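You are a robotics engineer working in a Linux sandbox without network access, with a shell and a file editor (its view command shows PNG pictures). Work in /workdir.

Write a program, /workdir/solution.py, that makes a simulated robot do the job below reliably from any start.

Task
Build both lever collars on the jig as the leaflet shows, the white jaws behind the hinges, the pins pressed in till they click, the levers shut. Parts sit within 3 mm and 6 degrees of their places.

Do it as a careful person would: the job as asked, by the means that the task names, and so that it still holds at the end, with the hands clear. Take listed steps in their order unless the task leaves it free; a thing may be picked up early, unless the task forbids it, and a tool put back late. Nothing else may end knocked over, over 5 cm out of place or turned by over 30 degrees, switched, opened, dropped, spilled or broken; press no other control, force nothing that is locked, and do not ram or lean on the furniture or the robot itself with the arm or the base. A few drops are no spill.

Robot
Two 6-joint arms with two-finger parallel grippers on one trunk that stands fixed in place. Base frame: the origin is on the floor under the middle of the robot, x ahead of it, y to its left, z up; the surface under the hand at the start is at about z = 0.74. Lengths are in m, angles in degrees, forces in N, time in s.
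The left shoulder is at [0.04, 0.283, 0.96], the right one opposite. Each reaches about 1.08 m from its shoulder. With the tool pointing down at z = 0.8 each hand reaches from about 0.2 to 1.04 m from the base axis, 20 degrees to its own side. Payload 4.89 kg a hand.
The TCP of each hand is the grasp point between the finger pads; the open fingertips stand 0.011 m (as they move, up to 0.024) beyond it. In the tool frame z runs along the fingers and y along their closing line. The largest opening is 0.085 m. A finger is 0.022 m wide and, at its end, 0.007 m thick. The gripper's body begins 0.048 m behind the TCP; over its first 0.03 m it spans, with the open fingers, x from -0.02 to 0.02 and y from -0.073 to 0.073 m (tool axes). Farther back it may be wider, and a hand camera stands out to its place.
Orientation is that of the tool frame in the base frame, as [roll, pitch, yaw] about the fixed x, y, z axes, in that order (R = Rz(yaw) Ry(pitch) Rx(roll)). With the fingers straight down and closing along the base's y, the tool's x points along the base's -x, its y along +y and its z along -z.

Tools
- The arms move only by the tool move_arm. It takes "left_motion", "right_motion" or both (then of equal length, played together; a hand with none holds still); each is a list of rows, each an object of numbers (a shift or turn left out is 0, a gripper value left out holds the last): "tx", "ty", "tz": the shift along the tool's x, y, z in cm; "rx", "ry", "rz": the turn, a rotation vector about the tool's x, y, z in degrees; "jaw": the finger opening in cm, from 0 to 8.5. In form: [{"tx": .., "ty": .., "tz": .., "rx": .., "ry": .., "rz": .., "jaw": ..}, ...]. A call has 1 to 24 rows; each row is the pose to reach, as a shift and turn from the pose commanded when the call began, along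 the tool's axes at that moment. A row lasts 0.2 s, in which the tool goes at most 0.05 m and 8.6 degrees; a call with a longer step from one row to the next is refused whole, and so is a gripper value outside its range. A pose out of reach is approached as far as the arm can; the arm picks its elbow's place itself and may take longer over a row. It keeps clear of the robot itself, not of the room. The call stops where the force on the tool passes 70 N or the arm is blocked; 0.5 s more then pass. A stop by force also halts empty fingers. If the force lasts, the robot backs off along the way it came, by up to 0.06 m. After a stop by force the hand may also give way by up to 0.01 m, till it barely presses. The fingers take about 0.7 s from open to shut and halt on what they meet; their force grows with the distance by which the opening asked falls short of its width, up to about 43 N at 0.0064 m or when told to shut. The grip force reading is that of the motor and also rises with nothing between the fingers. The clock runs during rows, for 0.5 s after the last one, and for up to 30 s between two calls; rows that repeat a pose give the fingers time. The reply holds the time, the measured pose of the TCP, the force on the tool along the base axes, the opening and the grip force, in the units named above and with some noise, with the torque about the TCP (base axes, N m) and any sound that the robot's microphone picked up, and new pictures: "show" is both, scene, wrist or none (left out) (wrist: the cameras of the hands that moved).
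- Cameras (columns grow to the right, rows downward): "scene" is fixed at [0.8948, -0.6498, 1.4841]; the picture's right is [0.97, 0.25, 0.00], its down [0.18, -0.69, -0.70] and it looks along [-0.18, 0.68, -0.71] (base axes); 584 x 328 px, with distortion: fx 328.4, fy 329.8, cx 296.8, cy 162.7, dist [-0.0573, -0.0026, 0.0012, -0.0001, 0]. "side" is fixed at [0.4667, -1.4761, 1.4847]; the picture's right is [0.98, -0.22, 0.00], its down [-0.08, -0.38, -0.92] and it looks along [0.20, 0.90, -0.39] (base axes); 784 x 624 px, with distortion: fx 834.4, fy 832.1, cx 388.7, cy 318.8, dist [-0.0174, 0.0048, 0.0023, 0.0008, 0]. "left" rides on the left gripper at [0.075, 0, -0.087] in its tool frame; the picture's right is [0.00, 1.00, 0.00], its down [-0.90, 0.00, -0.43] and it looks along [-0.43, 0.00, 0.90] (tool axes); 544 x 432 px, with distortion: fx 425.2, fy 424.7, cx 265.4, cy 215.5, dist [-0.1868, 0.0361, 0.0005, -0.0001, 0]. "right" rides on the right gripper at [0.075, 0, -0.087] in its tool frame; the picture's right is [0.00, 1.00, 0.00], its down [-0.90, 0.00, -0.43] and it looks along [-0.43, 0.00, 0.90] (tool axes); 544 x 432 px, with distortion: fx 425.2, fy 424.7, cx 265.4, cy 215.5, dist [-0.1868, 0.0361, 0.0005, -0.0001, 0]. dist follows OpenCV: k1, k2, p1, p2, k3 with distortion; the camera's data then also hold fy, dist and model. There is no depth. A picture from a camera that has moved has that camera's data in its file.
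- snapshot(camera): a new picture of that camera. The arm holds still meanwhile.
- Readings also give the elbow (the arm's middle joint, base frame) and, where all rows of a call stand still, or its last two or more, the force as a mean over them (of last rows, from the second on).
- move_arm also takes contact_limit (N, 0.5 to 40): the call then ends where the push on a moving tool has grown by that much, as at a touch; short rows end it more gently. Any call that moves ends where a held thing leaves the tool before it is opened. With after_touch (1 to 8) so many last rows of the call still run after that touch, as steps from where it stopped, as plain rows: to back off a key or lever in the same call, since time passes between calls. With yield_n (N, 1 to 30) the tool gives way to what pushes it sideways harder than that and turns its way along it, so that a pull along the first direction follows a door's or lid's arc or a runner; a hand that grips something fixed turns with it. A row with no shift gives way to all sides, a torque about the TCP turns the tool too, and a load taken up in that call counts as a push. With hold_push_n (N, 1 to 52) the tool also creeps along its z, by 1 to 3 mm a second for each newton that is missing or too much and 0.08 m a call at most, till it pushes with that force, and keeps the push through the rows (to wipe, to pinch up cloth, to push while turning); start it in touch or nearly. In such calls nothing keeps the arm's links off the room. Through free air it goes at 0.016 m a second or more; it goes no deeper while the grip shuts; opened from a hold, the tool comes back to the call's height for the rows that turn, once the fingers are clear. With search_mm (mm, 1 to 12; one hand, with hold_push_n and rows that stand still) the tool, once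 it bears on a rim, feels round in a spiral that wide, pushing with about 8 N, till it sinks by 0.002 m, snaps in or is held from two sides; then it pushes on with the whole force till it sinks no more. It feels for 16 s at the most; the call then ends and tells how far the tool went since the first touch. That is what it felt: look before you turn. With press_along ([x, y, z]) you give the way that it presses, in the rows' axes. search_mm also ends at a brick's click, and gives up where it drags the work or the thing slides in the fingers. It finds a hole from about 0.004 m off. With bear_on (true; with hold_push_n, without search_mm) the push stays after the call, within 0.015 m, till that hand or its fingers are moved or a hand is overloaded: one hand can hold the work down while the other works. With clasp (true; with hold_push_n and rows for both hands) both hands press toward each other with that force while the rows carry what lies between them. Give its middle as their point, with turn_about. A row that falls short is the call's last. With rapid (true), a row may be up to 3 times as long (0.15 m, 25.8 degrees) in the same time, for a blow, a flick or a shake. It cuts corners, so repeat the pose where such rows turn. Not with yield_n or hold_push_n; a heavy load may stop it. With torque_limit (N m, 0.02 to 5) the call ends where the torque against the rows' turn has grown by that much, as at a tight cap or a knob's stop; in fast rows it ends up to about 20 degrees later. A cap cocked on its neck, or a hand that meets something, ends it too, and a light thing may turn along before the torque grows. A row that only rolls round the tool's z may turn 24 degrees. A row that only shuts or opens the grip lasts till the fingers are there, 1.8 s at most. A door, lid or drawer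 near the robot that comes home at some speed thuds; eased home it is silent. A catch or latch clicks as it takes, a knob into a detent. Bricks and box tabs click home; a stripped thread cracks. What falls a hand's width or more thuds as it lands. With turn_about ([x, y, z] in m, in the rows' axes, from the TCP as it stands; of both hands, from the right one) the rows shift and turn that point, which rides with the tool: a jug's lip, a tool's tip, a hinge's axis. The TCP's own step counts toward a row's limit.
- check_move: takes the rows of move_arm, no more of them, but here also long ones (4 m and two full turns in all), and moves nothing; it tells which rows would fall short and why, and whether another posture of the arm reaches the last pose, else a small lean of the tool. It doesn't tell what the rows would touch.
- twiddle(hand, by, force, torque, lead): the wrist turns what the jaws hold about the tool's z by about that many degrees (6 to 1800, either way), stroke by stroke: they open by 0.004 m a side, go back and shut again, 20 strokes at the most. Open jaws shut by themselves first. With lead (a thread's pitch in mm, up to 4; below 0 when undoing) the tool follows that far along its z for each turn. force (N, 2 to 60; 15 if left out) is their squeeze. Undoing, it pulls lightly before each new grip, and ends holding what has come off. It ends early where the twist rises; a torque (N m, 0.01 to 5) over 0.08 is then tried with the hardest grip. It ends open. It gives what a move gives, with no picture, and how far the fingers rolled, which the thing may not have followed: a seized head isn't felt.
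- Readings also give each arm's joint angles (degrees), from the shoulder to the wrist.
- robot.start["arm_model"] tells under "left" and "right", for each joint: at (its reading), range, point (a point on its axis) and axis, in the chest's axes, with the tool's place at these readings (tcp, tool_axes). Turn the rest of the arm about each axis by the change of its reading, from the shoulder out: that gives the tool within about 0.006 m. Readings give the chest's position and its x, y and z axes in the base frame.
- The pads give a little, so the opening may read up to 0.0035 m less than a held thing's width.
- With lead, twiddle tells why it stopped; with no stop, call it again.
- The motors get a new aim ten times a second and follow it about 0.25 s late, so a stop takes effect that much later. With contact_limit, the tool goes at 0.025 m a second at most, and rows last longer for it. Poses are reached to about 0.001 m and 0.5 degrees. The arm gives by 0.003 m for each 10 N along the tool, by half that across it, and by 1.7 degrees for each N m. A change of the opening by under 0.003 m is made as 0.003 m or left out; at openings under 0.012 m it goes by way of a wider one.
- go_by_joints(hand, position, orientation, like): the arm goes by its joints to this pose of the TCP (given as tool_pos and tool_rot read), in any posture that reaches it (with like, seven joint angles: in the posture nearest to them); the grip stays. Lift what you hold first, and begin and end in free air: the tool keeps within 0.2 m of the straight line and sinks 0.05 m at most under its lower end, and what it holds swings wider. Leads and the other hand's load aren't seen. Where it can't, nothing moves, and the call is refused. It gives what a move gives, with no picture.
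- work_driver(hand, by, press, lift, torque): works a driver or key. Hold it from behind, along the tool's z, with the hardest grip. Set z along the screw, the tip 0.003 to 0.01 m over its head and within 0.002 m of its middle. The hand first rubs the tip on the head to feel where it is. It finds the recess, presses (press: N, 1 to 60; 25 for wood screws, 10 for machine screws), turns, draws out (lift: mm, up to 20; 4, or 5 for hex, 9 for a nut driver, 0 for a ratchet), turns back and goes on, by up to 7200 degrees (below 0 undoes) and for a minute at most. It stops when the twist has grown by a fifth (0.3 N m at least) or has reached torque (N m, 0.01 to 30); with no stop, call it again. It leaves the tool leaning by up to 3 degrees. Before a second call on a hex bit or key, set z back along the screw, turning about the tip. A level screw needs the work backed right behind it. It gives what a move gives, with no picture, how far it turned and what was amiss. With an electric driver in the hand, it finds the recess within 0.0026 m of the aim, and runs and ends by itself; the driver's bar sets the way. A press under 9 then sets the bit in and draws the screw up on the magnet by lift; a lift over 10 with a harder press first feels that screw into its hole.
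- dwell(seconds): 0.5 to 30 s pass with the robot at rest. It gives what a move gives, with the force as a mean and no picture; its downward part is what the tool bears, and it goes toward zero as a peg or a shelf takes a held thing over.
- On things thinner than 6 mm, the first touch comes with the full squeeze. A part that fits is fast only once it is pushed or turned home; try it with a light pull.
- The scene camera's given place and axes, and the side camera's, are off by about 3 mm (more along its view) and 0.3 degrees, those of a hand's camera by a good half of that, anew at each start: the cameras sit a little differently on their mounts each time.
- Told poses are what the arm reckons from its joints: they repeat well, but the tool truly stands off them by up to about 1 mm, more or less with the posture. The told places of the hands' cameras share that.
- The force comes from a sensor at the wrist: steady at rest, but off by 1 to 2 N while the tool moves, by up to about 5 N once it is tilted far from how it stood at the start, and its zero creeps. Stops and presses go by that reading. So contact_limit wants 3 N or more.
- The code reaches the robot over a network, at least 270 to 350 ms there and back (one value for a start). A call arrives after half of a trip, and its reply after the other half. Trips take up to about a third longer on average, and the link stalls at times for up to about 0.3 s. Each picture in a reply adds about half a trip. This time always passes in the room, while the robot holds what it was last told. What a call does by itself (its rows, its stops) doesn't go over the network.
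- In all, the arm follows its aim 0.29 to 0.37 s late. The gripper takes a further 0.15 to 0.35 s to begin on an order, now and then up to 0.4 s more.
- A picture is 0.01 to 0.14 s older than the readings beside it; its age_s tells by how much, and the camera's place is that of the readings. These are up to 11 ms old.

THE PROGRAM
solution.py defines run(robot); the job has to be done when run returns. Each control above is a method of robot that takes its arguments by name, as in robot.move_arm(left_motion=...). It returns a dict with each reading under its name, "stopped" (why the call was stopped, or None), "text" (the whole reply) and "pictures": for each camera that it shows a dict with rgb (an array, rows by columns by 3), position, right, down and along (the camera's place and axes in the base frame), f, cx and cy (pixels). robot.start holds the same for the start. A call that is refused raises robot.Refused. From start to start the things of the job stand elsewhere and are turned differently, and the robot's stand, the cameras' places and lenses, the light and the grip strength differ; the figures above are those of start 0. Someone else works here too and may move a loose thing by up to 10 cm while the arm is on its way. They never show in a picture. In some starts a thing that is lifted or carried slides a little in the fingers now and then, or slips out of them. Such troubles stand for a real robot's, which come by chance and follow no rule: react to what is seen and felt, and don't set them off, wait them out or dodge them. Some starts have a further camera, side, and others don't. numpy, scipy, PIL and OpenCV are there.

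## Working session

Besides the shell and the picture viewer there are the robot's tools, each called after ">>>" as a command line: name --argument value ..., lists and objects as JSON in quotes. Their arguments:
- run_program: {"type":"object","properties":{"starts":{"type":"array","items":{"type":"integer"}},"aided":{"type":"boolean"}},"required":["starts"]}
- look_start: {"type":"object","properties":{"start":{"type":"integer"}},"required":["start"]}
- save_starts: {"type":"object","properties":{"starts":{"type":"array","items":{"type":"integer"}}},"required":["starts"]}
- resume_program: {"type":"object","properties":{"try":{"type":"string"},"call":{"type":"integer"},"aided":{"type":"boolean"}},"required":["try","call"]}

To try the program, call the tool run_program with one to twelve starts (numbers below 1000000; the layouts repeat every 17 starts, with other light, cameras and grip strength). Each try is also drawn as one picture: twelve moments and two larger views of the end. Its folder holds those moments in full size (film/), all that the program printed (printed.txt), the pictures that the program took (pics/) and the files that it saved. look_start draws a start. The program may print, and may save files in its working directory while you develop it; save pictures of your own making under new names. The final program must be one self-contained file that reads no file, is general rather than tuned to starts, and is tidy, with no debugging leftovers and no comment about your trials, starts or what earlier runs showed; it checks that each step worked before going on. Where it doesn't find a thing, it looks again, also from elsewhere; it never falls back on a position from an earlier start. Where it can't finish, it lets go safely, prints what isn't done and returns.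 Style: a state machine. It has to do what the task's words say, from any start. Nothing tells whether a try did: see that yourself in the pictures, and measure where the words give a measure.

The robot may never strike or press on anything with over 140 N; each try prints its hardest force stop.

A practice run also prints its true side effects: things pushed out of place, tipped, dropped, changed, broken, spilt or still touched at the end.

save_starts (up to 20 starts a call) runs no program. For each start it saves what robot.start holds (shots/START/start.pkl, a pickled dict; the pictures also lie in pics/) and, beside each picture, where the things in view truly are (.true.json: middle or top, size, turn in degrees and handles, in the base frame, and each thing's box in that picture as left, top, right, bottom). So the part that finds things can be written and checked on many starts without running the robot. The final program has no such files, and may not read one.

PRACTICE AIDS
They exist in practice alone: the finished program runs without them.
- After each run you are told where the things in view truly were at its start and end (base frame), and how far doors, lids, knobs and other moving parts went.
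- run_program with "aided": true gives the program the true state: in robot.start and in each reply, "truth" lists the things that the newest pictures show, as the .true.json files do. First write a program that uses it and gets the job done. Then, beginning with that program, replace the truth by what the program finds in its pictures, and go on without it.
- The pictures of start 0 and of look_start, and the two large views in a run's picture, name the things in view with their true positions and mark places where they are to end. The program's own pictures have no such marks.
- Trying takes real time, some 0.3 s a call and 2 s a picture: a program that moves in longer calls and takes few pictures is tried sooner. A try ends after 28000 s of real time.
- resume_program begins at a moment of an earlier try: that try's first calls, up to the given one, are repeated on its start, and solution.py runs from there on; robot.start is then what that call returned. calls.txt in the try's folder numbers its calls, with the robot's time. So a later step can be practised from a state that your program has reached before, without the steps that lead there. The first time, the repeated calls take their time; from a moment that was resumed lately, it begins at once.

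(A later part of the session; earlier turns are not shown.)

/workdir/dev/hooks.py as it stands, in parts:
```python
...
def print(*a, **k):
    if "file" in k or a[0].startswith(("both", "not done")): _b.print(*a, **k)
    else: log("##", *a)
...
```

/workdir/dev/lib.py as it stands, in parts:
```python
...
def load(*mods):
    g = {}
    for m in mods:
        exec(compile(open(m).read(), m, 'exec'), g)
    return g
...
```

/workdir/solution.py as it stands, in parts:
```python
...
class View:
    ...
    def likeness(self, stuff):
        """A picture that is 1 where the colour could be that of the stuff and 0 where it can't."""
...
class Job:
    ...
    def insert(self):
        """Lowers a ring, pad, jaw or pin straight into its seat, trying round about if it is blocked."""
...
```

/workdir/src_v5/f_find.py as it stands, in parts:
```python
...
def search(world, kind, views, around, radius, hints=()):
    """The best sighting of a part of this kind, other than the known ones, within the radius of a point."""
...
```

```bash
cd /workdir; cat src/d_arm.py; cat dev/hooks.py; cat dev/sum.sh
```

```text
# ----------------------------------------------------------------------------
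# The arms.
# ----------------------------------------------------------------------------

DOWN = np.diag([-1.0, 1.0, -1.0, 1.0])
CAMERA = shift(75, 0, -87) @ turn(Y, -25.5) @ turn(Z, 90)    # a hand camera in its tool's frame


def upright(at, yaw=0.0):
    """The tool pose with the fingers straight down; at yaw 0 the camera is on the robot's side."""
    return pose(at) @ turn(Z, yaw) @ DOWN


def lean_and_yaw(T):
    """A tool's orientation as a lean (rotation vector) that follows a yaw of the upright tool."""
    lean = unit(np.cross(-Z, T[:3, 2])) * angle_between(-Z, T[:3, 2])
    return lean, heading((nudge(np.r_[0, 0, 0, -lean]) @ T @ DOWN)[:3, 0])


class Trouble(Exception):
    """A step did not go as planned."""


class Link:
    """The line to the robot; keeps the latest readings."""

    def __init__(self, robot):
        self.robot, self.readings = robot, dict(robot.start)

    def call(self, control, **arguments):
        reply = getattr(self.robot, control)(**arguments)
        self.readings.update(reply)
        return reply


class Posture:
    """How an arm stands with its tool at a pose, or at each of many."""

    def __init__(self, hand, T):
        along = T[..., :3, 2]
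        wrist = T[..., :3, 3] - 242 * along
        x, y, _ = np.moveaxis(wrist - hand.shoulder, -1, 0)
        azimuth = np.arctan2(y, x) - np.arcsin(hand.offset / np.maximum(np.hypot(x, y), 200))
        across = np.stack([-np.sin(azimuth), np.cos(azimuth), 0 * azimuth], -1)
        link = unit(np.cross(along, across))
        knuckle = wrist - 100 * link
        self.joints = np.stack([wrist, knuckle, knuckle - hand.offset * across], -2)
        self.roll = np.degrees(np.arctan2(-np.sum(T[..., :3, 1] * link, -1), -np.sum(T[..., :3, 0] * link, -1)))
        stretch = np.linalg.norm(self.joints[..., 2, :] - hand.shoulder, axis=-1)
        bend = np.degrees(np.arccos(np.minimum(np.abs(np.sum(along * across, -1)), 1)))
        beyond = np.maximum(-hand.side * wrist[..., 1], -hand.side * T[..., 1, 3])
        possible = (330 < stretch) & (stretch < 809) & (np.abs(self.roll) < 168) & (bend > 14) & (beyond < 300)
        effort = (np.maximum(stretch - 775, 0) / 15 + np.maximum(np.abs(self.roll) - 140, 0) / 20
                  + np.maximum(35 - bend, 0) / 15 + np.maximum(beyond - 120, 0) / 50)
        self.strain = np.where(possible, effort, np.inf)    # 0 in an easy posture, infinite beyond the arm's limits


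class Hand:
    """One arm with its gripper and camera."""

    def __init__(self, link, name):
        self.link, self.name, self.side = link, name, 1 if name == "left" else -1
        model = link.readings["arm_model"][name]
        points = 1000 * (np.array(model["point"]) + link.readings["chest position"])
        self.shoulder, self.offset = points[0], (points[-1] - points[0]) @ model["axis"][1]
        self.mount, self.parked = np.zeros(6), False
        self.aim, self.variance = self.tool, 1.0

    def _reading(self, key):
        return np.array(self.link.readings[f"{self.name}_{key}"], float)

    @property
    def tool(self):
        return pose(1000 * self._reading("tool_pos"),
                    Rotation.from_euler("xyz", self._reading("tool_rot"), degrees=True).as_matrix())

    at = tool    # what a held part rides on

    @property
    def force(self):
        return self._reading("ft_force")

    @property
    def opening(self):
        return 1000 * float(self._reading("grip_width"))

    def between(self, A, B, step=40.0, swing=7.5):
        """The poses on the way from A to B; the wrist never passes the end of its range."""
        (lean_a, yaw_a), (lean_b, yaw_b) = lean_and_yaw(A), lean_and_yaw(B)
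        spin = wrap(yaw_b - yaw_a)
        spin += 360 * np.round((Posture(self, B).roll - Posture(self, A).roll - spin) / 360)
        n = int(max(1, np.ceil(np.linalg.norm(B[:3, 3] - A[:3, 3]) / step),
                    np.ceil((abs(spin) + np.linalg.norm(lean_b - lean_a)) / swing)))
        return [nudge(np.r_[A[:3, 3] * (1 - t) + B[:3, 3] * t, lean_a * (1 - t) + lean_b * t])
                @ turn(Z, yaw_a + spin * t) @ DOWN for t in np.arange(1, n + 1) / n]

    def play(self, poses, jaw=None, **options):
        """One call through these poses.  Keeps track of the pose that the arm has been told to hold."""
        steps = [difference(self.aim, T) / (10, 10, 10, 1, 1, 1) for T in poses]
        rows = [dict(zip(("tx", "ty", "tz", "rx", "ry", "rz"), map(float, step))) for step in steps]
        if jaw is not None:
            rows = [dict(row, jaw=float(np.clip(jaw, 0, 85)) / 10) for row in rows]
        reply = self.link.call("move_arm", **{self.name + "_motion": rows}, **options)
        way, off = max(apart(self.aim, T)[0] for T in poses), difference(poses[-1], self.tool)
        if reply["stopped"] or np.abs(off).max() > 1.5:
            self.aim, self.variance = self.tool, 0.3
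        elif way > 2:
            self.variance += (0.002 * way) ** 2 + 0.003
            gain = self.variance / (self.variance + 0.07)
            self.aim, self.variance = poses[-1] @ nudge(off * np.repeat((gain, 0.4), 3)), self.variance * (1 - gain)
        else:
            self.aim = poses[-1]
        return reply

    def move(self, *goals, jaw=None, step=40.0, swing=7.5, **options):
        """Goes through the goals.  Tells why it was stopped, if it was."""
        path = []
        for start, goal in zip((self.aim,) + goals, goals):
            path += self.between(start, goal, step, swing)
        for leg in np.array_split(path, np.ceil(len(path) / 21)):
            stopped = self.play(self.between(self.aim, leg[0], 48, 8.3) + list(leg[1:]), jaw, **options)["stopped"]
            if stopped:
                return stopped
        return None

    def grip(self, width):
        self.play([self.aim], width)
        return self.opening

    def view(self, picture):
        """A picture of this hand's camera, placed by the tool's reading."""
        view = View(picture)
        view.tool = pose(self.tool[:3, 3], (view.at @ inv(CAMERA))[:3, :3])
        view.opening, view.at = self.opening, view.tool @ CAMERA @ nudge(self.mount)
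        view.hiding = [Thing(box_shape(FINGER, gripper_boxes(view.opening)[:8]), view.tool)]
        return view

    def look(self, jaw=None):
        return self.view(self.play([self.aim], jaw, show="wrist")["pictures"][self.name])

# ---- development hooks (not part of the final program) ----
import pickle as _pickle, time as _time, os as _os
np.set_printoptions(precision=1, suppress=True, linewidth=220)
_OUT = globals().get("_OUT", ".")
_LOG = open(_OUT + "/log.txt", "w"); _TR = open(_OUT + "/trace.txt", "w"); _REC = open(_OUT + "/replies.pk", "wb")
_N = [0]; _JOB = []; _CAP = [2200, 7]
def log(*a):
    print(f"[{_N[0]}]", *a, file=_LOG, flush=True)
import builtins as _b
def print(*a, **k):
    if "file" in k or a[0].startswith(("both", "not done")): _b.print(*a, **k)
    else: log("##", *a)
def _record(reply, control, arguments):
    r = dict(reply)
    r["pictures"] = {k: {a: b for a, b in p.items() if a != "rgb"} for k, p in (reply.get("pictures") or {}).items()}
    _pickle.dump((control, arguments, r), _REC); _REC.flush()
_call0, _init0 = Link.call, Link.__init__
def _init(self, robot):
    _init0(self, robot); _record(robot.start, "start", {})
Link.__init__ = _init
def _call(self, control, **arguments):
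    reply = _call0(self, control, **arguments)
    _N[0] += 1
    _record(reply, control, arguments)
    R = self.readings
    extra = [l for l in reply["text"].split("\n") if not l.startswith(("left", "right", "chest", "time", "stopped in"))]
    s = ""
    for h in ("left", "right"):
        if h + "_motion" in arguments or (control == "dwell"):
            s += f" {h[0]}{len(arguments.get(h + '_motion', ()))} p{np.array(R[h + '_tool_pos']) * 1000} r{R[h + '_tool_rot']} F{R[h + '_ft_force']} w{R[h + '_grip_width'] * 1000:.1f}"
    print(f"[{_N[0]}] t{R['time']}{s}", {k: v for k, v in arguments.items() if not k.endswith("_motion") and k != "press_along"} or "", "STOP " + reply["stopped"][:80] if reply["stopped"] else "", extra or "", file=_TR, flush=True)
    return reply
Link.call = _call
_NAMES = dict(ring="collar ring", lever="cam lever", pad="rubber pad", jaw="clamp jaw", pin="hinge pin", jig="collar jig", board="collar board")
def _truth(kind, at):
    T = [t for t in _JOB[0].link.readings.get("truth", []) if t["name"] == _NAMES[kind.name] and "size" in t]
    if not T: return ""
    m = apply(at, kind.middle)
    t = min(T, key=lambda t: np.linalg.norm(np.array(t["centre"]) * 1000 - m))
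    return f"T:{m - np.array(t['centre']) * 1000} yaw {wrap(heading(at[:3, 0]) - t['yaw']):.1f} tilt {angle_between(at[:3, 2], Z):.0f}/{t['tilt']}"
def _pose(at):
    return f"{at[:3, 3]} y{heading(at[:3, 0]):.1f} t{angle_between(at[:3, 2], Z):.1f}"
_jobinit = Job.__init__
def _ji(self, robot):
    _JOB[:] = [self]; _jobinit(self, robot)
Job.__init__ = _ji
def _wrap_state(name):
    f = getattr(Job, name)
    def g(self):
        t0 = _time.process_time()
        log(f"> {name} t{self.link.readings['time']:.0f}")
        if self.link.readings['time'] > _CAP[0] or self.troubles > _CAP[1]: raise SystemError("dev cap")
        r = f(self)
        if name == "plan":
            L = self.leg
            T = L.part.at @ L.spin @ L.tool
            log(f"  leg {L.hand.name} cost {L.cost:.1f} grip {L.kind.grips.index(L.grip)} part {_pose(L.part.at)} lean {angle_between(T[:3, 2], -Z):.0f} roll {float(Posture(L.hand, T).roll):.0f} via {None if L.via is None else _pose(L.via)} cpu {_time.process_time() - t0:.1f}")
        if name == "survey":
            log("  mounts", *(np.array2string(h.mount, precision=3) for h in self.hands))
            for p in [self.world.jig, self.world.board] + self.world.parts: log("  ", p.kind.name, p.known, _pose(p.at))
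        return r
    g.__name__ = name
    setattr(Job, name, g)
for _n in "find_jig survey locate plan approach pick set_down insert slide_in align check check_again press square shut inspect recover finish".split():
    _wrap_state(_n)
_SIGHTS = []
_sight0 = Job.sight
def _sight(self, part, views, spread, guess=None, **o):
    s = _sight0(self, part, views, spread, guess, **o)
    s.n, s.before = _N[0], part.at
    if _os.environ.get("KEEP"): _SIGHTS.append(s)
    if s.views:
        log(f"    sight {part.kind.name}{'*' if part is self.held else ''} b{s.belief:.2f} e{s.edges:.2f} c{s.colour:.2f} n{len(s.fit.agree)} d{np.r_[s.at[:3, 3] - part.at[:3, 3], wrap(heading(s.at[:3, 0]) - heading(part.at[:3, 0]))]} {_truth(part.kind, s.at)}")
    else: log("    sight", part.kind.name, "out of view")
    return s
Job.sight = _sight
_measure0 = Job.measure
def _measure(self, step, views):
    r = _measure0(self, step, views)
    log(f"  measure {step.name}: {r} err {step.error(step.part.at)}")
    return r
Job.measure = _measure
_search0 = search
def search(world, kind, views, around, radius, hints=()):
    t0 = _time.process_time(); s = _search0(world, kind, views, around, radius, hints)
    log(f"  search {kind.name} at {around} cpu {_time.process_time() - t0:.1f}", s and f"b{s.belief:.2f} {_pose(s.at)} {_truth(kind, s.at)}")
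    if s and _os.environ.get("KEEP"): s.n = _N[0]; _SIGHTS.append(s)
    return s
_feel0 = Job.feel
def _feel(self, *a, **k):
    r = _feel0(self, *a, **k)
    if self.held and self.step: log(f"    feel {r} err {self.step.error(self.held.at)} F{self.hand.force}")
    elif r: log(f"    feel touched, short by {self.hand.tool[:3, 3] - a[-1][:3, 3]} F{self.hand.force}")
    return r
Job.feel = _feel
_cal0 = calibrate
def calibrate(*a):
    r = _cal0(*a); log("  calibrate", r[0], _pose(r[1]), round(r[2], 2), _truth(JIG, r[1])); return r
#!/bin/sh
# summary of troubles in the logs of a run
for d in /workdir/runs/$1*; do echo "== $(basename $d) $(tail -1 $d/log.txt | cut -c1-40)"; grep -E "trouble|amiss|can't|> check_again|> set_down|CRASH|Error" $d/log.txt | cut -c1-110 | head -${2:-12}; done
```

```bash
cd /workdir; cat > dev/col107.py <<'E'
import sys,json; sys.path.insert(0,'dev')
import numpy as np, cv2
g={}; exec(open('solution.py').read(),g)
def V(run,n,h='right'):
    p=json.load(open(f'runs/{run}/pics/{n:03d}_{h}.json')); p['rgb']=cv2.imread(f'runs/{run}/pics/{n:03d}_{h}.png')[...,::-1]
    return g['View'](p)
for n,(x,y) in {291:(195,292),299:(264,180),301:(264,180),303:(264,178),305:(264,305),321:(265,304),338:(265,304),353:(265,304),369:(263,304)}.items():
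    v=V('022_start107',n)
    print(n,v.rgb[y-10:y+10,x-10:x+10].mean((0,1)).round(), v.balanced[y-10:y+10,x-10:x+10].mean((0,1)).round(2), v.likeness(g['BLACK'])[y-10:y+10,x-10:x+10].mean().round(2), 'white', (cv2.GaussianBlur(v.rgb,(0,0),.8)[y,x]/v.balanced[y,x]).round())
E
python3 dev/col107.py
```

```text
291 [42. 43. 47.] [0.29 0.31 0.35] 1.0 white [141. 136. 133.]
299 [44. 41. 42.] [0.28 0.27 0.28] 1.0 white [158. 151. 148.]
301 [49. 50. 53.] [0.3  0.32 0.34] 1.0 white [163. 157. 155.]
303 [37. 36. 39.] [0.28 0.28 0.3 ] 1.0 white [129. 127. 128.]
305 [52. 49. 49.] [0.4  0.41 0.43] 0.51 white [128. 119. 113.]
321 [53. 50. 50.] [0.41 0.42 0.44] 0.45 white [128. 119. 113.]
338 [51. 48. 48.] [0.4  0.4  0.43] 0.53 white [128. 119. 113.]
353 [50. 47. 48.] [0.39 0.4  0.43] 0.56 white [128. 120. 112.]
369 [50. 47. 47.] [0.39 0.39 0.42] 0.59 white [128. 119. 113.]
```

```bash
cd /workdir; cat > dev/appr.py <<'E'
import glob,re,collections
rows=[]
for f in sorted(glob.glob('runs/0*/log.txt')):
    r=int(f.split('/')[1][:3])
    if r<16: continue
    L=open(f).read().split('\n')
    for i,l in enumerate(L):
        if '> approach' in l:
            j=i+1; S=[]
            while j<len(L) and '] >' not in L[j]:
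                m=re.search(r'sight (\w+) b([\d.]+) e([\d.]+) c([\d.]+) n(\d+) d\[(.*?)\] ?(.*)',L[j])
                if m: S.append(m)
                lost='not where' in L[j]
                if lost: break
                j+=1
            if S:
                m=S[0]; rows.append((f.split('/')[1],m[1],float(m[2]),float(m[3]),float(m[4]),m[6],m[7],lost,l.split(']')[0]))
print(len(rows))
import numpy as np
for k in ('ring','lever','pad','jaw','pin'):
    R=[r for r in rows if r[1]==k and not r[7]]
    print(k,len(R),'b',np.percentile([r[2] for r in R],[0,2,10,50]).round(2),'e',np.percentile([r[3] for r in R],[0,2,10,50]).round(2),'c',np.percentile([r[4] for r in R],[0,2,10,50]).round(2))
for r in rows:
    if r[7] or r[2]<0.4: print(r)
E
python3 dev/appr.py
```

```text
617
ring 85 b [0.57 0.65 0.71 0.8 ] e [0.71 0.73 0.84 0.88] c [0.87 0.88 0.93 0.95]
lever 114 b [0.37 0.41 0.47 0.6 ] e [0.51 0.53 0.61 0.72] c [0.69 0.7  0.8  0.92]
pad 238 b [0.25 0.34 0.37 0.48] e [0.3  0.4  0.44 0.52] c [0.8  0.85 0.89 0.95]
jaw 76 b [0.63 0.66 0.7  0.75] e [0.82 0.83 0.86 0.91] c [0.85 0.86 0.89 0.91]
pin 102 b [0.35 0.36 0.43 0.69] e [0.35 0.36 0.43 0.7 ] c [0.87 0.9  1.   1.  ]
('016_start53', 'pad', 0.36, 0.46, 0.89, '-0.  -1.2  0.   1. ', 'T:[-0.6 -0.2  0.8] yaw 0.8 tilt 0/0', False, '[160')
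('016_start53', 'pad', 0.37, 0.44, 0.91, ' 0.7 -0.1  0.  -5.4', 'T:[-0.   0.8  0.7] yaw -5.8 tilt 0/0', False, '[185')
('016_start54', 'pad', 0.38, 0.49, 0.89, ' 1.7  0.3  0.  -0.5', 'T:[ 1.9 -0.4 -0.1] yaw -0.6 tilt 0/0', False, '[176')
('016_start56', 'pad', 0.39, 0.46, 0.92, ' 1.3 -0.7 -0.   0.9', 'T:[ 1.3 -0.3  0.9] yaw 0.1 tilt 0/0', False, '[141')
('016_start56', 'pad', 0.35, 0.43, 0.9, ' 1.   0.   0.  -6.1', 'T:[0.1 0.4 1. ] yaw -6.9 tilt 0/0', False, '[192')
('016_start56', 'pad', 0.37, 0.48, 0.88, ' 1.9  0.6 -0.   0.1', 'T:[0.7 0.3 1. ] yaw -0.7 tilt 0/0', False, '[217')
('016_start57', 'pad', 0.36, 0.46, 0.89, ' 1.7 -0.3  0.  -0.8', 'T:[1.6 0.5 0.3] yaw -0.5 tilt 0/0', False, '[180')
('016_start57', 'pad', 0.25, 0.3, 0.91, ' 1.6  0.1  0.  -0.3', 'T:[1.4 0.2 0.2] yaw -0.5 tilt 0/0', False, '[205')
('016_start58', 'pad', 0.38, 0.45, 0.91, ' 0.5 -0.2  0.   1.1', 'T:[-0.2 -1.   0.8] yaw 0.6 tilt 0/0', False, '[201')
('016_start58', 'pad', 0.31, 0.35, 0.94, ' 1.3 -0.1  0.   4.9', 'T:[ 0.6 -1.2  0.8] yaw 5.1 tilt 0/0', False, '[226')
('016_start59', 'pad', 0.39, 0.49, 0.89, ' 1.3  0.3 -0.   0.5', 'T:[ 1.3 -0.4  0.2] yaw -0.9 tilt 0/0', False, '[185')
('016_start59', 'pad', 0.38, 0.43, 0.95, '-0.3 -0.7  0.   0.7', 'T:[-0.4 -1.7  0.2] yaw 0.8 tilt 0/0', False, '[208')
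('016_start60', 'pad', 0.39, 0.42, 0.97, ' 1.3  0.2  0.  -1. ', 'T:[1.6 0.1 0.7] yaw -0.7 tilt 0/0', False, '[134')
('016_start60', 'pad', 0.38, 0.49, 0.89, ' 1.6 -0.   0.  -0.6', 'T:[1.6 0.2 0.7] yaw -0.6 tilt 0/0', False, '[180')
('016_start60', 'pad', 0.39, 0.46, 0.92, ' 1.7  0.5 -0.  -0.4', 'T:[1.6 0.1 0.6] yaw -0.4 tilt 0/0', False, '[204')
('016_start62', 'pad', 0.37, 0.48, 0.88, ' 1.8  0.2  0.  -0.8', 'T:[1.5 0.3 0.3] yaw -0.6 tilt 0/0', False, '[183')
('016_start62', 'pin', 0.35, 0.35, 1.0, ' 0.6 -3.1 -0.  -5.3', 'T:[ 0.7 -1.1 -0.5] yaw 112.5 tilt 84/84', False, '[379')
('016_start65', 'pad', 0.37, 0.48, 0.88, ' 1.5  0.4  0.  -0.2', 'T:[ 1.8  1.2 -0.3] yaw -1.1 tilt 0/0', False, '[218')
('016_start65', 'pad', 0.39, 0.47, 0.92, ' 1.7  0.4 -0.   0.9', 'T:[ 2.1  1.2 -0.2] yaw -0.5 tilt 0/0', False, '[242')
('016_start65', 'pad', 0.38, 0.48, 0.9, ' 0.7  0.3  0.  -3.7', 'T:[ 1.2  1.1 -0.1] yaw -5.8 tilt 0/0', False, '[288')
('016_start66', 'pad', 0.35, 0.43, 0.91, ' 1.5  0.1  0.  -0.5', 'T:[1.6 0.4 1. ] yaw -0.4 tilt 0/0', False, '[183')
('016_start67', 'pad', 0.39, 0.49, 0.9, '-0.2 -0.7  0.   0.7', 'T:[-0.4 -1.   0.6] yaw 0.3 tilt 0/0', False, '[207')
('016_start67', 'pad', 0.38, 0.46, 0.91, '-0.1 -0.4  0.   0.1', 'T:[-0.5 -0.9  0.7] yaw 0.0 tilt 0/0', False, '[231')
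('016_start67', 'pin', 0.37, 0.38, 1.0, '1.1 1.  0.  4.3', 'T:[-0.1 -1.2 -0.3] yaw 55.8 tilt 84/84', False, '[366')
('017_start80', 'pad', 0.36, 0.45, 0.89, '-0.2 -1.1  0.   1.1', 'T:[-0.4 -1.1  1.1] yaw 1.2 tilt 0/0', False, '[170')
('017_start80', 'pad', 0.38, 0.46, 0.91, '-0.2 -0.8  0.   0.7', 'T:[-0.6 -1.   1.1] yaw 0.5 tilt 0/0', False, '[195')
('018_start70', 'pad', 0.34, 0.42, 0.89, ' 1.7  0.5 -0.  -0.3', 'T:[1.3 0.4 1.2] yaw -1.3 tilt 0/0', False, '[160')
('018_start70', 'pad', 0.37, 0.43, 0.93, ' 1.9  0.5  0.  -0.6', 'T:[1.5 0.3 1.2] yaw -0.7 tilt 0/0', False, '[185')
('018_start70', 'lever', 0.37, 0.7, 0.73, ' 0.1  0.3  0.1 -0.1', 'T:[-0.2  0.4  2.2] yaw 0.1 tilt 0/0', False, '[287')
('019_start72', 'pad', 0.37, 0.4, 0.97, ' 0.3 -0.4  0.  -6. ', 'T:[ 0.3 -0.1  0.7] yaw -5.3 tilt 0/0', False, '[140')
('019_start72', 'pad', 0.38, 0.46, 0.91, '-0.3 -0.8  0.  -0.3', 'T:[-0.4 -0.6  0.7] yaw 0.4 tilt 0/0', False, '[186')
('019_start72', 'pad', 0.31, 0.37, 0.92, ' 0.6  0.6  0.  -5.2', 'T:[0.5 0.2 0.7] yaw -5.2 tilt 0/0', False, '[211')
('019_start72', 'pin', 0.39, 0.39, 1.0, '-0.6  0.7  0.   2.8', 'T:[ 0.7 -0.9  0.6] yaw -117.5 tilt 84/84', False, '[353')
('019_start73', 'pad', 0.37, 0.42, 0.95, ' 0.9 -0.   0.  -5.3', 'T:[ 0.5 -0.   0.4] yaw -5.5 tilt 0/0', False, '[181')
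('019_start74', 'pad', 0.35, 0.4, 0.94, ' 0.8 -1.   0.   2.7', 'T:[ 0.9 -0.3  1.4] yaw 4.6 tilt 0/0', False, '[150')
('019_start74', 'pad', 0.33, 0.47, 0.84, ' 1.6  0.5 -0.  -0. ', 'T:[1.6 0.3 1.3] yaw 0.1 tilt 0/0', False, '[196')
('019_start74', 'pad', 0.38, 0.53, 0.85, ' 1.7  1.  -0.  -0.7', 'T:[1.6 1.  1.2] yaw -0.9 tilt 0/0', False, '[221')
('019_start75', 'pad', 0.34, 0.39, 0.93, ' 1.   0.8  0.  -3.4', 'T:[0.3 0.  1.2] yaw -3.8 tilt 0/0', False, '[263')
('019_start77', 'pad', 0.39, 0.43, 0.96, ' 0.5 -0.2  0.  -5.4', 'T:[0.4 0.1 0.8] yaw -5.3 tilt 0/0', False, '[134')
('019_start77', 'pin', 0.37, 0.37, 1.0, '-0.2 -2.4 -0.  -5. ', 'T:[ 1.1 -1.6  0.1] yaw 113.1 tilt 84/84', False, '[357')
('019_start77', 'pin', 0.37, 0.37, 1.0, '-0.3 -2.7 -0.  -4.7', 'T:[ 0.7 -1.4 -0.3] yaw 112.2 tilt 84/84', False, '[434')
('019_start79', 'pad', 0.36, 0.46, 0.88, ' 2.1  0.6  0.  -0.5', 'T:[0.4 0.1 0.5] yaw -0.6 tilt 0/0', False, '[180')
('019_start81', 'ring', 0.0, 0.06, 0.11, '-2.5  0.2 -0.1  8.1', 'T:[-67.5  49.6   0.3] yaw 9.1 tilt 0/0', True, '[67')
('019_start82', 'pad', 0.37, 0.45, 0.91, ' 1.4 -0.3 -0.   0.4', 'T:[ 0.6  0.2 -0. ] yaw -0.7 tilt 0/0', False, '[173')
('019_start82', 'pad', 0.36, 0.42, 0.93, ' 1.5  0.1  0.  -0.4', 'T:[ 0.8  0.3 -0. ] yaw -0.8 tilt 0/0', False, '[197')
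('019_start83', 'pad', 0.39, 0.47, 0.91, ' 1.9 -0.2  0.   0.5', 'T:[ 1.6  0.2 -0.1] yaw -1.0 tilt 0/0', False, '[183')
('019_start83', 'pin', 0.36, 0.36, 1.0, ' 2.1 -1.2  0.  -3.2', 'T:[1.1 0.2 0.1] yaw -121.4 tilt 84/84', False, '[370')
('019_start84', 'pad', 0.36, 0.44, 0.91, ' 0.8 -0.5  0.  -5.2', 'T:[0.7 0.4 0.5] yaw -5.3 tilt 0/0', False, '[195')
('019_start84', 'pad', 0.36, 0.42, 0.92, ' 1.6  0.2 -0.  -0.6', 'T:[1.6 0.6 0.5] yaw -0.4 tilt 0/0', False, '[220')
('019_start84', 'pin', 0.36, 0.36, 1.0, ' 0.8 -3.  -0.  -5. ', 'T:[ 1.1  0.  -0.4] yaw -121.6 tilt 84/84', False, '[436')
('020_start94', 'pad', 0.37, 0.48, 0.88, ' 1.7  0.3  0.  -0.3', 'T:[1.7 0.1 1.7] yaw -0.7 tilt 0/0', False, '[177')
('021_start100', 'pad', 0.35, 0.51, 0.83, ' 1.1 -0.9  0.   5.5', 'T:[ 1.1 -0.4  1.7] yaw 5.7 tilt 0/0', False, '[183')
('021_start100', 'pad', 0.39, 0.52, 0.86, ' 1.1 -0.8  0.   4.8', 'T:[ 1.1 -0.4  1.7] yaw 5.1 tilt 0/0', False, '[208')
('021_start101', 'pad', 0.34, 0.42, 0.9, '-0.4 -1.1  0.   0.6', 'T:[ 0.3 -0.9  1. ] yaw 0.3 tilt 0/0', False, '[190')
('021_start101', 'pad', 0.36, 0.42, 0.93, ' 0.7  0.4  0.  -6.5', 'T:[1.3 0.4 0.9] yaw -6.3 tilt 0/0', False, '[215')
('021_start86', 'pad', 0.36, 0.46, 0.88, ' 1.1  0.4 -0.  -0.3', 'T:[ 1.3 -0.2 -0.1] yaw -0.5 tilt 0/0', False, '[156')
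('021_start86', 'pad', 0.35, 0.44, 0.9, ' 0.9  0.7 -0.  -5.8', 'T:[0.3 0.1 0.7] yaw -6.0 tilt 0/0', False, '[206')
('021_start86', 'pad', 0.37, 0.45, 0.9, ' 1.6  0.7  0.  -0.7', 'T:[0.9 0.2 0.6] yaw -1.2 tilt 0/0', False, '[232')
('021_start91', 'ring', 0.0, 0.01, 0.01, ' 1.  -0.5  0.  -0.3', 'T:[-37.9 -79.8   0.6] yaw 6.6 tilt 0/0', True, '[50')
('021_start96', 'pad', 0.37, 0.45, 0.91, ' 0.  -1.   0.   0.2', 'T:[ 0.2 -1.6  1.2] yaw 0.3 tilt 0/0', False, '[177')
('021_start97', 'pad', 0.36, 0.45, 0.89, ' 1.4 -0.4  0.  -0.7', 'T:[ 0.9 -0.6  0.1] yaw -0.4 tilt 0/0', False, '[174')
('021_start97', 'pad', 0.38, 0.46, 0.91, ' 1.3  0.4  0.  -0.3', 'T:[ 0.7 -0.7  0.1] yaw -0.4 tilt 0/0', False, '[199')
('021_start98', 'pad', 0.38, 0.47, 0.9, ' 1.8  1.   0.  -0.4', 'T:[ 1.5 -0.   0.5] yaw -0.2 tilt 0/0', False, '[124')
('021_start98', 'pad', 0.38, 0.48, 0.89, ' 2.2  1.1 -0.  -0.4', 'T:[1.7 0.3 0.5] yaw -0.8 tilt 0/0', False, '[173')
('021_start98', 'pad', 0.32, 0.43, 0.86, ' 1.   1.4  0.  -5.5', 'T:[0.4 0.3 0.4] yaw -5.8 tilt 0/0', False, '[198')
('021_start99', 'pad', 0.38, 0.46, 0.9, ' 1.7 -0.2  0.   0.3', 'T:[ 2.2 -0.1  0.8] yaw -0.5 tilt 0/0', False, '[166')
```

```bash
cd /workdir; for s in 105 109 110 112; do echo == $s; grep -B1 -A1 trouble runs/022_start$s/printed.txt; done; cat src/b_parts.py | sed -n 1,260p
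```

```text
== 105
step: lever of ring 2
trouble: the fingers missed the lever
step: lever of ring 2
== 109
step: lever of ring 1
trouble: the lever is not where it was
step: lever of ring 1
== 110
step: pad 3 in ring 2
trouble: the pad has left the fingers
step: pad 3 in ring 2
== 112
step: pin of ring 2
trouble: the fingers met something on the way to the pin
step: pin of ring 2

# ----------------------------------------------------------------------------
# The shapes of the things of the job and of the gripper.
# ----------------------------------------------------------------------------

ORANGE, BLUE, WOOD, BLACK, WHITE, STEEL, PALE, FINGER = range(1, 9)
FEATURELESS = (STEEL, FINGER)

TABLE, BOARD_THICKNESS, JIG_THICKNESS, RIB_HEIGHT = 740.0, 12.0, 14.0, 5.0
RING_HEIGHT, LEDGE_HEIGHT, PAD_HEIGHT = 36.0, 5.0, 31.0
PIN_LENGTH, HEAD_HEIGHT, HOLDER_HEIGHT = 44.0, 8.5, 29.5
HINGE = shift(46.5)                                      # in the ring's frame
SLOTS = [turn(Z, a) @ shift(28.6, 0, LEDGE_HEIGHT) for a in (0, 180, 90, -90)]
BOSSES = [shift(8, y) @ turn(Z, 180) for y in (65, -50)]  # in the jig's frame
JIG_ON_BOARD = shift(-38, 0, JIG_THICKNESS)
WALL = 670.0                                             # to the left of the board's middle
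GROUND_GAP = 0.7                                         # under the fingertips, in a low grip
RACKS, HOLDERS = (-86, -26), ((50, -200), (50, -270))    # in the board's frame
RACK_PLACES = [shift(x, -170 - 50 * k) for x in RACKS for k in range(4)]


def ring_shape(outer=37.5, thin=32.4, thick=25.8, foot=0.0, top=35.8, ledge=4.8, lug=9.5, end=54.5):
    def wall(a, b):
        return np.array([(a, -a), (b, -b), (b, b), (a, a)]) * (1, np.tan(np.pi / 8))
    solids = [Solid(ORANGE, wall(thick if k % 2 else thin, outer), foot, top, place=turn(Z, 45 * k)) for k in range(8)]
    solids += [Solid(ORANGE, wall(thick, thin), foot, ledge, place=turn(Z, 90 * k)) for k in range(4)]
    solids += [Solid(ORANGE, rectangle(outer, end, -lug, lug), z0, z1) for z0, z1 in ((foot, 4.7), (31.1, top))]
    return Shape(solids, [bore(3.3, HINGE[:2, 3], z) for z in (4.7, top)])


def lever_shape(foot=0.5, top=24.4, radius=7.4):
    outer = [(5.1, 5), (2, 20.9), (-21.9, 41.8), (-33, 56.6)]
    inner = [(-2.7, 5), (-5.4, 17.9), (-26.7, 37.7), (-36.9, 53.9)]
    arm = [Solid(BLACK, [outer[k], outer[k + 1], inner[k + 1], inner[k]], foot, top) for k in range(3)]
    return Shape([cylinder(BLACK, radius, foot, top)] + arm, [bore(3.3, (0, 0), top), bore(3.3, (0, 0), foot, -1)])


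def pad_shape(stuff, half=3.4, back=12.4, front=9.3, foot=0.5, top=30.5):
    return Shape([Solid(stuff, [(-half, -front), (half, -back), (half, back), (-half, front)], foot, top)])


def pin_shape(radius=2.55, head=5.9, point=1.4, taper=2.0, neck=PIN_LENGTH - HEAD_HEIGHT, top=PIN_LENGTH):
    return Shape([cylinder(STEEL, point, 0, taper, radius), cylinder(STEEL, radius, taper, neck),
                  cylinder(STEEL, head, neck, top)])


def jig_shape(boss=24.6, top=RIB_HEIGHT - 0.5, face=-0.9, x=62.5, y=120.0):
    rib = [(52.2, 16.6), (52.2, 23.4), (27.1, 45.8), (18.7, 37.3), (38.9, 16.6)]
    return Shape([Solid(BLUE, rectangle(-x, x, -y, y), -JIG_THICKNESS, face)]
                 + [Solid(STEEL, foot, face, top, place=place) for place in BOSSES for foot in (octagon(boss), rib)])


def board_shape(gap=4.7, rail=9.4, height=12.0, near=-145.0, far=-345.0):
    rails = [Solid(WOOD, rectangle(x + s * gap, x + s * rail, far, near), 0, height) for x in RACKS for s in (-1, 1)]
    holders = [cylinder(WOOD, 9, 0, HOLDER_HEIGHT, at=at) for at in HOLDERS]
    return Shape([Solid(PALE, rectangle(-140, 140, -360, 360), -BOARD_THICKNESS, 0)] + rails + holders,
                 [bore(3.3, at, HOLDER_HEIGHT) for at in HOLDERS])


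def fingertip(opening):
    """How far the fingertips stand beyond the TCP."""
    return np.sqrt(57.5 ** 2 - (opening / 2 - 5.5) ** 2) - 33


def finger_shape(opening):
    """The two finger pads as the camera sees them, in the tool's frame."""
    h, t = opening / 2, fingertip(opening) - 0.8
    corner = circle(4.9, 12)[:4] + (6.1, t - 4.9)
    profile = np.r_[[(11, t - 36)], corner, corner[::-1] * (-1, 1), [(-11, t - 36)]]
    return Shape([Solid(FINGER, profile, s * (h + 0.2), s * (h + 6.8), place=turn(X, 90)) for s in (1, -1)])


def gripper_boxes(opening):
    """Boxes (low and high corner) that hold the gripper, in the tool's frame.  The first two are the pads."""
    h, t = opening / 2, fingertip(opening)
    finger = [((-11, h, t - 38), (11, h + 7, t)),
              ((-9, h + 7, t - 38), (9, h + 13.5, t - 6)),
              ((-20, h, t - 60), (20, h + 31, t - 38)),
              ((-20, min(h, 8), t - 72), (20, min(h + 46, 73), min(t - 54, -44 if h > 8 else 0)))]
    return np.array(mirrored(finger) + [((-20, -73, -110), (20, 73, -46)), ((-38, -44, -170), (38, 44, -60)),
                                        ((38, -23, -125), (106, 23, -76))], float)


def mirrored(boxes):
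    """The boxes of one finger, each followed by that of the other."""
    return [np.sort(np.array(box) * (1, side, 1), 0) for box in boxes for side in (1, -1)]


def box_shape(stuff, boxes):
    return Shape([Solid(stuff, rectangle(a[0], b[0], a[1], b[1]), a[2], b[2]) for a, b in boxes])


def spread_over(low, high, counts):
    """A grid of points in a box."""
    return np.array(list(itertools.product(*map(np.linspace, low, high, counts))))


def box_skin(boxes, spacing, edges_only=False):
    """Points on the faces, or only the edges, of boxes."""
    points = []
    for low, high in boxes:
        grid = spread_over(low, high, np.ceil((high - low) / spacing).astype(int) + 1)
        points.append(grid[(np.isclose(grid, low) | np.isclose(grid, high)).sum(1) > edges_only])
    return np.concatenate(points)


class Gripper:
    """Points on the gripper for all openings from `narrow` to `wide`: dense on the fingers, sparse on the rest."""

    def __init__(self, narrow, wide):
        both = np.stack([gripper_boxes(narrow), gripper_boxes(wide)])
        swept = np.stack([both[:, :, 0].min(0), both[:, :, 1].max(0)], 1)
        self.fingers, self.body = box_skin(swept[:4], 4.0, edges_only=True), box_skin(swept[4:], 15.0)


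def carried(poses, points):
    """The points at each of many poses."""
    poses = np.asarray(poses, np.float32)
    return np.asarray(points, np.float32) @ poses[..., :3, :3].swapaxes(-1, -2) + poses[..., None, :3, 3]


class Grip:
    """One way to take a part between the fingers.

    `contacts` are the points on which the pads may bear, `closing` is the line along which they close.
    The fingers come from `toward`, tilted about that line, reach `depths` beyond the contacts' middle and
    stand `slides` beside it.  An `exact` grip is good enough to fit the part with; in it the camera should
    have a free view of the part's origin.
    """

    def __init__(self, shape, contacts, closing, tilts, depths, slides=(0,), toward=-Z, slack=10.0, exact=False):
        self.contacts, self.closing, self.exact, self.skin = contacts, unit(closing), exact, shape.skin(4.0)
        along = contacts @ self.closing
        self.width = np.ptp(along)
        self.opening = min(self.width + slack, 85.0)
        self.gripper = Gripper(self.width, self.opening)
        self.middle = contacts.mean(0) + self.closing * (along.min() + self.width / 2 - along.mean())
        self.far_side = along > self.middle @ self.closing
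        tools = []
        for tilt, side, depth, slide in itertools.product(tilts, (1, -1), depths, slides):
            ahead, across = turn(self.closing, tilt)[:3, :3] @ toward, side * self.closing
            tools.append(pose(self.middle, np.c_[cross(across, ahead), across, ahead])
                         @ shift(slide, 0, depth - fingertip(self.width)))
        self.nominal = np.array(tools)

    def lifted(self, at, rise):
        """The grasps from above on a part at this pose that must be raised to clear the ground, raised so."""
        up = at[2, :3] - self.closing * (self.closing @ at[2, :3])
        tools = self.nominal[(self.nominal[:, :3, 2] @ at[2, :3] < -0.3) & (up @ up > 0.8)]
        lift = rise(carried(at @ tools, self.gripper.fingers)) + GROUND_GAP
        tools[:, :3, 3] += lift[:, None] * up / max(up @ up, 0.8)
        return tools[lift > 0]

    def rated(self, tools):
        """Those of the tool poses (in the part's frame) that hold the part without running into it, with costs."""
        back = np.linalg.inv(tools)
        x, _, z = np.moveaxis(carried(back, self.contacts), -1, 0)
        within = np.minimum(11 - np.abs(x), fingertip(self.width) - z)
        sides = [within[:, side] for side in (self.far_side, ~self.far_side)]
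        hold = np.minimum(*[np.clip(side / 3, 0, 1).mean(1) for side in sides])
        good = np.flatnonzero(np.minimum(*[side.max(1) for side in sides]) > 1.7)
        points = carried(back[good], self.skin)
        for low, high in gripper_boxes(self.width + 2.4):
            free = ~((points > low) & (points < high)).all(-1).any(-1)
            good, points = good[free], points[free]
        blind = self.exact & (back[:, 0, 3] < -25) & (self.width < 30)
        costs = 4 * (1 - hold) + 0.03 * np.abs(x.mean(1)) + 0.02 * z.mean(1) + 6 * blind
        return tools[good], costs[good]


class Kind:
    """A sort of part.

    `downs` are its directions that point down where it rests on a level top, the likely ones first;
    `alike` are the turns that map it onto itself, `rivals` those that nearly do.
    """

    def __init__(self, name, shape, downs=(-Z,), grips=(), alike=(), rivals=(), likely=None):
        self.name, self.shape, self.stuff, self.grips = name, shape, shape.stuffs[0], grips
        self.alike, self.rivals, self.likely = [np.eye(4), *alike], rivals, likely or len(downs)
        self.downs, self.skin = unit(downs), shape.skin(4.0)
        self.middle = (shape.corners.min(0) + shape.corners.max(0)) / 2
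        self.radius = np.linalg.norm(shape.corners - self.middle, axis=1).max()
        self.rests = [self.laid(np.eye(4), down) for down in self.downs]
        self.rests = [shift(*-apply(rest, self.middle)[:2]) @ rest for rest in self.rests]

    def laid(self, at, down, level=0.0):
        """The pose nearest to `at` in which the part rests on that level with `down` downward."""
        now = unit(at[:3, :3] @ down)
        axis = cross(now, -Z) if abs(now[2]) < 1 - 1e-9 else X
        middle = apply(at, self.middle)
        at = pose(middle) @ turn(axis, angle_between(now, -Z)) @ pose(-middle) @ at
        return shift(z=level - apply(at, self.shape.corners)[:, 2].min()) @ at


def flat(angle):
    """The level direction at that heading."""
    return turn(Z, angle)[:3, 0]


def ring_kind():
    shape = ring_shape()
    faces = spread_over((-37.5, -6, 18), (37.5, 6, 30), (2, 3, 4))
    tilts = [*range(-40, 41, 10), *range(-135, -49, 15), *range(60, 136, 15)]
    grips = [Grip(shape, apply(turn(Z, a), faces), flat(a), tilts, (12, 8), exact=True) for a in (45, 90, 135)]
    return Kind("ring", shape, [-Z] + [flat(a) for a in range(90, 271, 45)], grips,
                rivals=[turn(Z, a) for a in range(45, 360, 45)], likely=1)


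def lever_kind():
    shape = lever_shape()
    tail, arm = shift(-24.3, 39.7) @ turn(Z, 124.5), shift(-1.7, 19.4) @ turn(Z, 138)
    around = range(-180, 180, 15)
    grips = [Grip(shape, apply(tail, spread_over((3, -3, 12), (17, 3, 23), (4, 2, 4))), tail[:3, 1],
                  range(-40, 41, 10), (9, 6, 3), (0, -3, 3), slack=7, exact=True),
             Grip(shape, apply(arm, spread_over((8, -3.5, 10), (22, 3.5, 22), (4, 2, 4))), arm[:3, 1],
                  range(-30, 31, 15), (9, 5)),
             Grip(shape, apply(arm, spread_over((2, -2, 0), (16, 2, 25), (4, 3, 2))), Z,
                  around, (6,), (0, -6, 6), toward=arm[:3, 1])]
    for angle in (118, 130, 134):
        ends = [-7.5 * flat(angle)[:2], (-33, 56.6), (-36.9, 53.9)]
        grips.append(Grip(shape, np.array([(*end, z) for end in ends for z in np.linspace(5, 20, 11)]), flat(angle),
                          around, (8,), (0, -5, 5), slack=12))
    return Kind("lever", shape, [-Z, flat(-152), flat(44.5), Z], grips, likely=3)


def pad_kind(name, stuff):
    shape = pad_shape(stuff)
    centre = shift(z=PAD_HEIGHT / 2)
    grips = [Grip(shape, spread_over((-3.3, -7, 19), (3.3, 7, 29), (2, 3, 5)), X,
                  range(-40, 41, 10), (8.5, 6, 3.5), slack=9, exact=True),
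             Grip(shape, spread_over((-3, -12.3, 9), (3, 12.3, 22), (3, 2, 6)), Y,
                  range(-165, 166, 15), (6, 0), (0, -4, 4, -8, 8)),
             Grip(shape, spread_over((-3, -7, 0), (3, 7, PAD_HEIGHT), (3, 3, 2)), Z, (0, 180), (5,), toward=X)]
    return Kind(name, shape, [-Z, X, -X], grips, alike=[centre @ turn(X, 180) @ inv(centre)], rivals=[turn(Z, 180)])


def pin_kind():
    shape = pin_shape()
    grips = [Grip(shape, spread_over((0, -6, 36), (0, 6, 43.5), (1, 2, 6)), -Y,
                  (0, 10, 20, 30, 38, 46, 54, 62, 84), (9,), (0, -3, 3, -6, 6, -9, 9), slack=8, exact=True),
             Grip(shape, spread_over((0, -2.8, 3), (0, 2.8, 33), (1, 2, 11)), -Y,
                  (70, 84, 98, 112), (6,), range(-20, 21, 4), slack=8)]
    down, centre = (0.995, 0, -0.1), shift(z=PIN_LENGTH / 2)
    return Kind("pin", shape, [down, Z], grips, alike=[turn(Z, a) for a in range(15, 360, 15)],
                rivals=[centre @ turn(down, 180) @ inv(centre)], likely=1)


JIG, BOARD = Kind("jig", jig_shape()), Kind("board", board_shape())
RING, LEVER, PIN = ring_kind(), lever_kind(), pin_kind()
PAD, JAW = pad_kind("pad", BLACK), pad_kind("jaw", WHITE)
```

```bash
cd /workdir; cat > dev/lst.py <<'E'
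import glob,json,os,sys
D=sys.argv[1]; lo,hi=int(sys.argv[2]),int(sys.argv[3])
out=[]
for f in sorted(glob.glob(f'runs/{D}/pics/*.json')):
    if 'true' in f: continue
    d=json.load(open(f)); n=os.path.basename(f); k=int(n.split('_')[0])
    if lo<=k<=hi and 'position' in d: out.append(f"{n[:-5]}{[round(x*1000) for x in d['position']]}".replace(' ',''))
print(' '.join(out))
E
for s in 105 109 112; do echo == $s; python3 dev/lst.py 022_start$s 270 600; done
```

```text
== 105
276_right[727,-314,931] 285_right[710,-92,945] 290_right[710,-92,964] 302_left[917,202,921] 312_left[726,-16,897] 317_left[730,8,891] 320_left[730,8,936] 323_left[849,163,908] 331_left[774,195,870] 337_left[774,195,902] 341_right[779,158,938] 350_right[783,159,951] 353_right[724,43,916] 355_right[633,139,882] 357_right[594,66,1027] 360_right[826,-127,966] 363_left[799,199,939] 365_left[918,273,915] 368_left[843,67,916] 371_left[823,160,922] 379_left[776,195,885] 385_left[777,194,917] 389_right[778,172,938] 398_right[728,-149,914] 403_right[737,-122,907] 405_right[738,-123,908] 408_right[738,-122,952] 410_right[800,-308,944] 424_right[720,69,956] 429_right[719,68,974] 438_right[801,-376,944] 450_right[718,-49,957] 455_right[718,-48,976] 464_right[666,-87,945] 471_right[675,-94,940] 473_right[668,-205,945] 480_right[674,-208,939] 482_right[710,-66,997] 485_right[706,96,970] 488_right[835,-128,970] 490_right[809,-199,997] 492_right[649,-85,970] 494_right[792,-3,970]
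== 109
273_right[788,-416,932] 281_right[709,-98,944] 287_right[709,-98,962] 298_right[727,-266,931] 307_right[709,-42,944] 312_right[709,-41,963] 325_left[859,195,922] 329_left[770,201,1069] 331_left[751,-69,965] 334_left[876,169,939] 336_left[832,331,915] 338_left[940,278,938] 340_left[866,266,922] 348_left[727,34,897] 354_left[729,56,891] 356_left[728,57,891] 359_left[728,57,936] 362_left[852,433,908] 371_left[786,291,883] 377_left[787,291,915] 379_left[880,394,833] 389_left[823,201,901] 395_left[823,201,933] 397_left[774,201,921] 405_left[727,-81,896] 411_left[729,-58,890] 414_left[729,-58,935] 418_right[799,-329,945] 431_right[716,115,956] 436_right[717,116,976] 447_right[810,-222,914] 457_right[878,-98,878] 463_right[878,-98,909] 466_right[908,-151,942] 480_right[620,-138,850] 485_right[619,-137,870] 495_right[667,-42,944] 502_right[675,-47,939] 504_right[665,-155,944] 512_right[674,-161,939] 514_right[713,-16,997] 516_right[674,118,969] 519_right[837,-77,969] 521_right[808,-149,997] 523_right[648,-37,969] 525_right[791,47,970]
== 112
278_right[790,-416,932] 287_right[710,-98,943] 292_right[710,-99,963] 302_right[730,-264,933] 311_right[711,-41,944] 316_right[710,-41,963] 330_left[858,161,922] 339_left[729,36,897] 344_left[731,58,891] 346_left[731,59,891] 349_left[731,59,936] 353_left[858,331,926] 362_left[770,277,884] 368_left[767,278,914] 370_left[864,379,834] 380_left[824,218,902] 386_left[824,217,934] 388_left[776,216,922] 397_left[729,-81,898] 402_left[730,-58,892] 404_left[730,-58,892] 406_left[730,-58,892] 408_left[730,-58,892] 411_left[730,-57,936] 414_right[801,-256,945] 427_right[718,118,957] 432_right[720,119,977] 444_right[855,-336,916] 450_right[853,-343,919] 453_right[901,-190,898] 456_right[935,-378,898] 458_right[853,-337,915] 469_right[938,-103,880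] 475_right[938,-104,909] 477_right[902,-168,945] 491_right[622,-137,870] 496_right[622,-138,890] 504_right[667,-39,946] 511_right[675,-44,940] 513_right[670,-156,944] 521_right[677,-162,940] 523_right[710,-14,997] 525_right[706,148,969] 528_right[836,-76,970] 530_right[810,-149,996] 532_right[650,-36,970] 534_right[793,47,970]
```

```bash
cd /workdir; cat > dev/m2.py <<'E'
import cv2,numpy as np,sys,glob
out,cols,sc=sys.argv[1],int(sys.argv[2]),float(sys.argv[3]); ims=[]
for a in sys.argv[4:]:
    D,ns=a.split(':')
    for n in ns.split(','):
        f=sorted(glob.glob(f'runs/{D}/pics/{int(n):03d}_*.png'))[0]
        im=cv2.imread(f); im=(255*(im/255.)**.75).astype('u1'); im=cv2.resize(im,(int(544*sc),int(432*sc)),interpolation=cv2.INTER_AREA)
        cv2.putText(im,f'{D[9:]} {n}',(5,18),0,.55,(0,255,255),1,cv2.LINE_AA); ims.append(im)
while len(ims)%cols: ims.append(ims[0]*0)
cv2.imwrite(out,np.vstack([np.hstack(ims[i:i+cols]) for i in range(0,len(ims),cols)]))
E
python3 dev/m2.py v/b.png 5 0.65 022_start105:323,331,337,341,350,353,355,365,368,371,379,385,389,398,403 022_start109:33,325,329,336,340
```

```text
Traceback (most recent call last):
  File "/workdir/dev/m2.py", line 6, in <module>
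    f=sorted(glob.glob(f'runs/{D}/pics/{int(n):03d}_*.png'))[0]
      ~~~~~~~~~~~~~~~~~~~~~~~~~~~~~~~~~~~~~~~~~~~~~~~~~~~~~~^^^
IndexError: list index out of range
```

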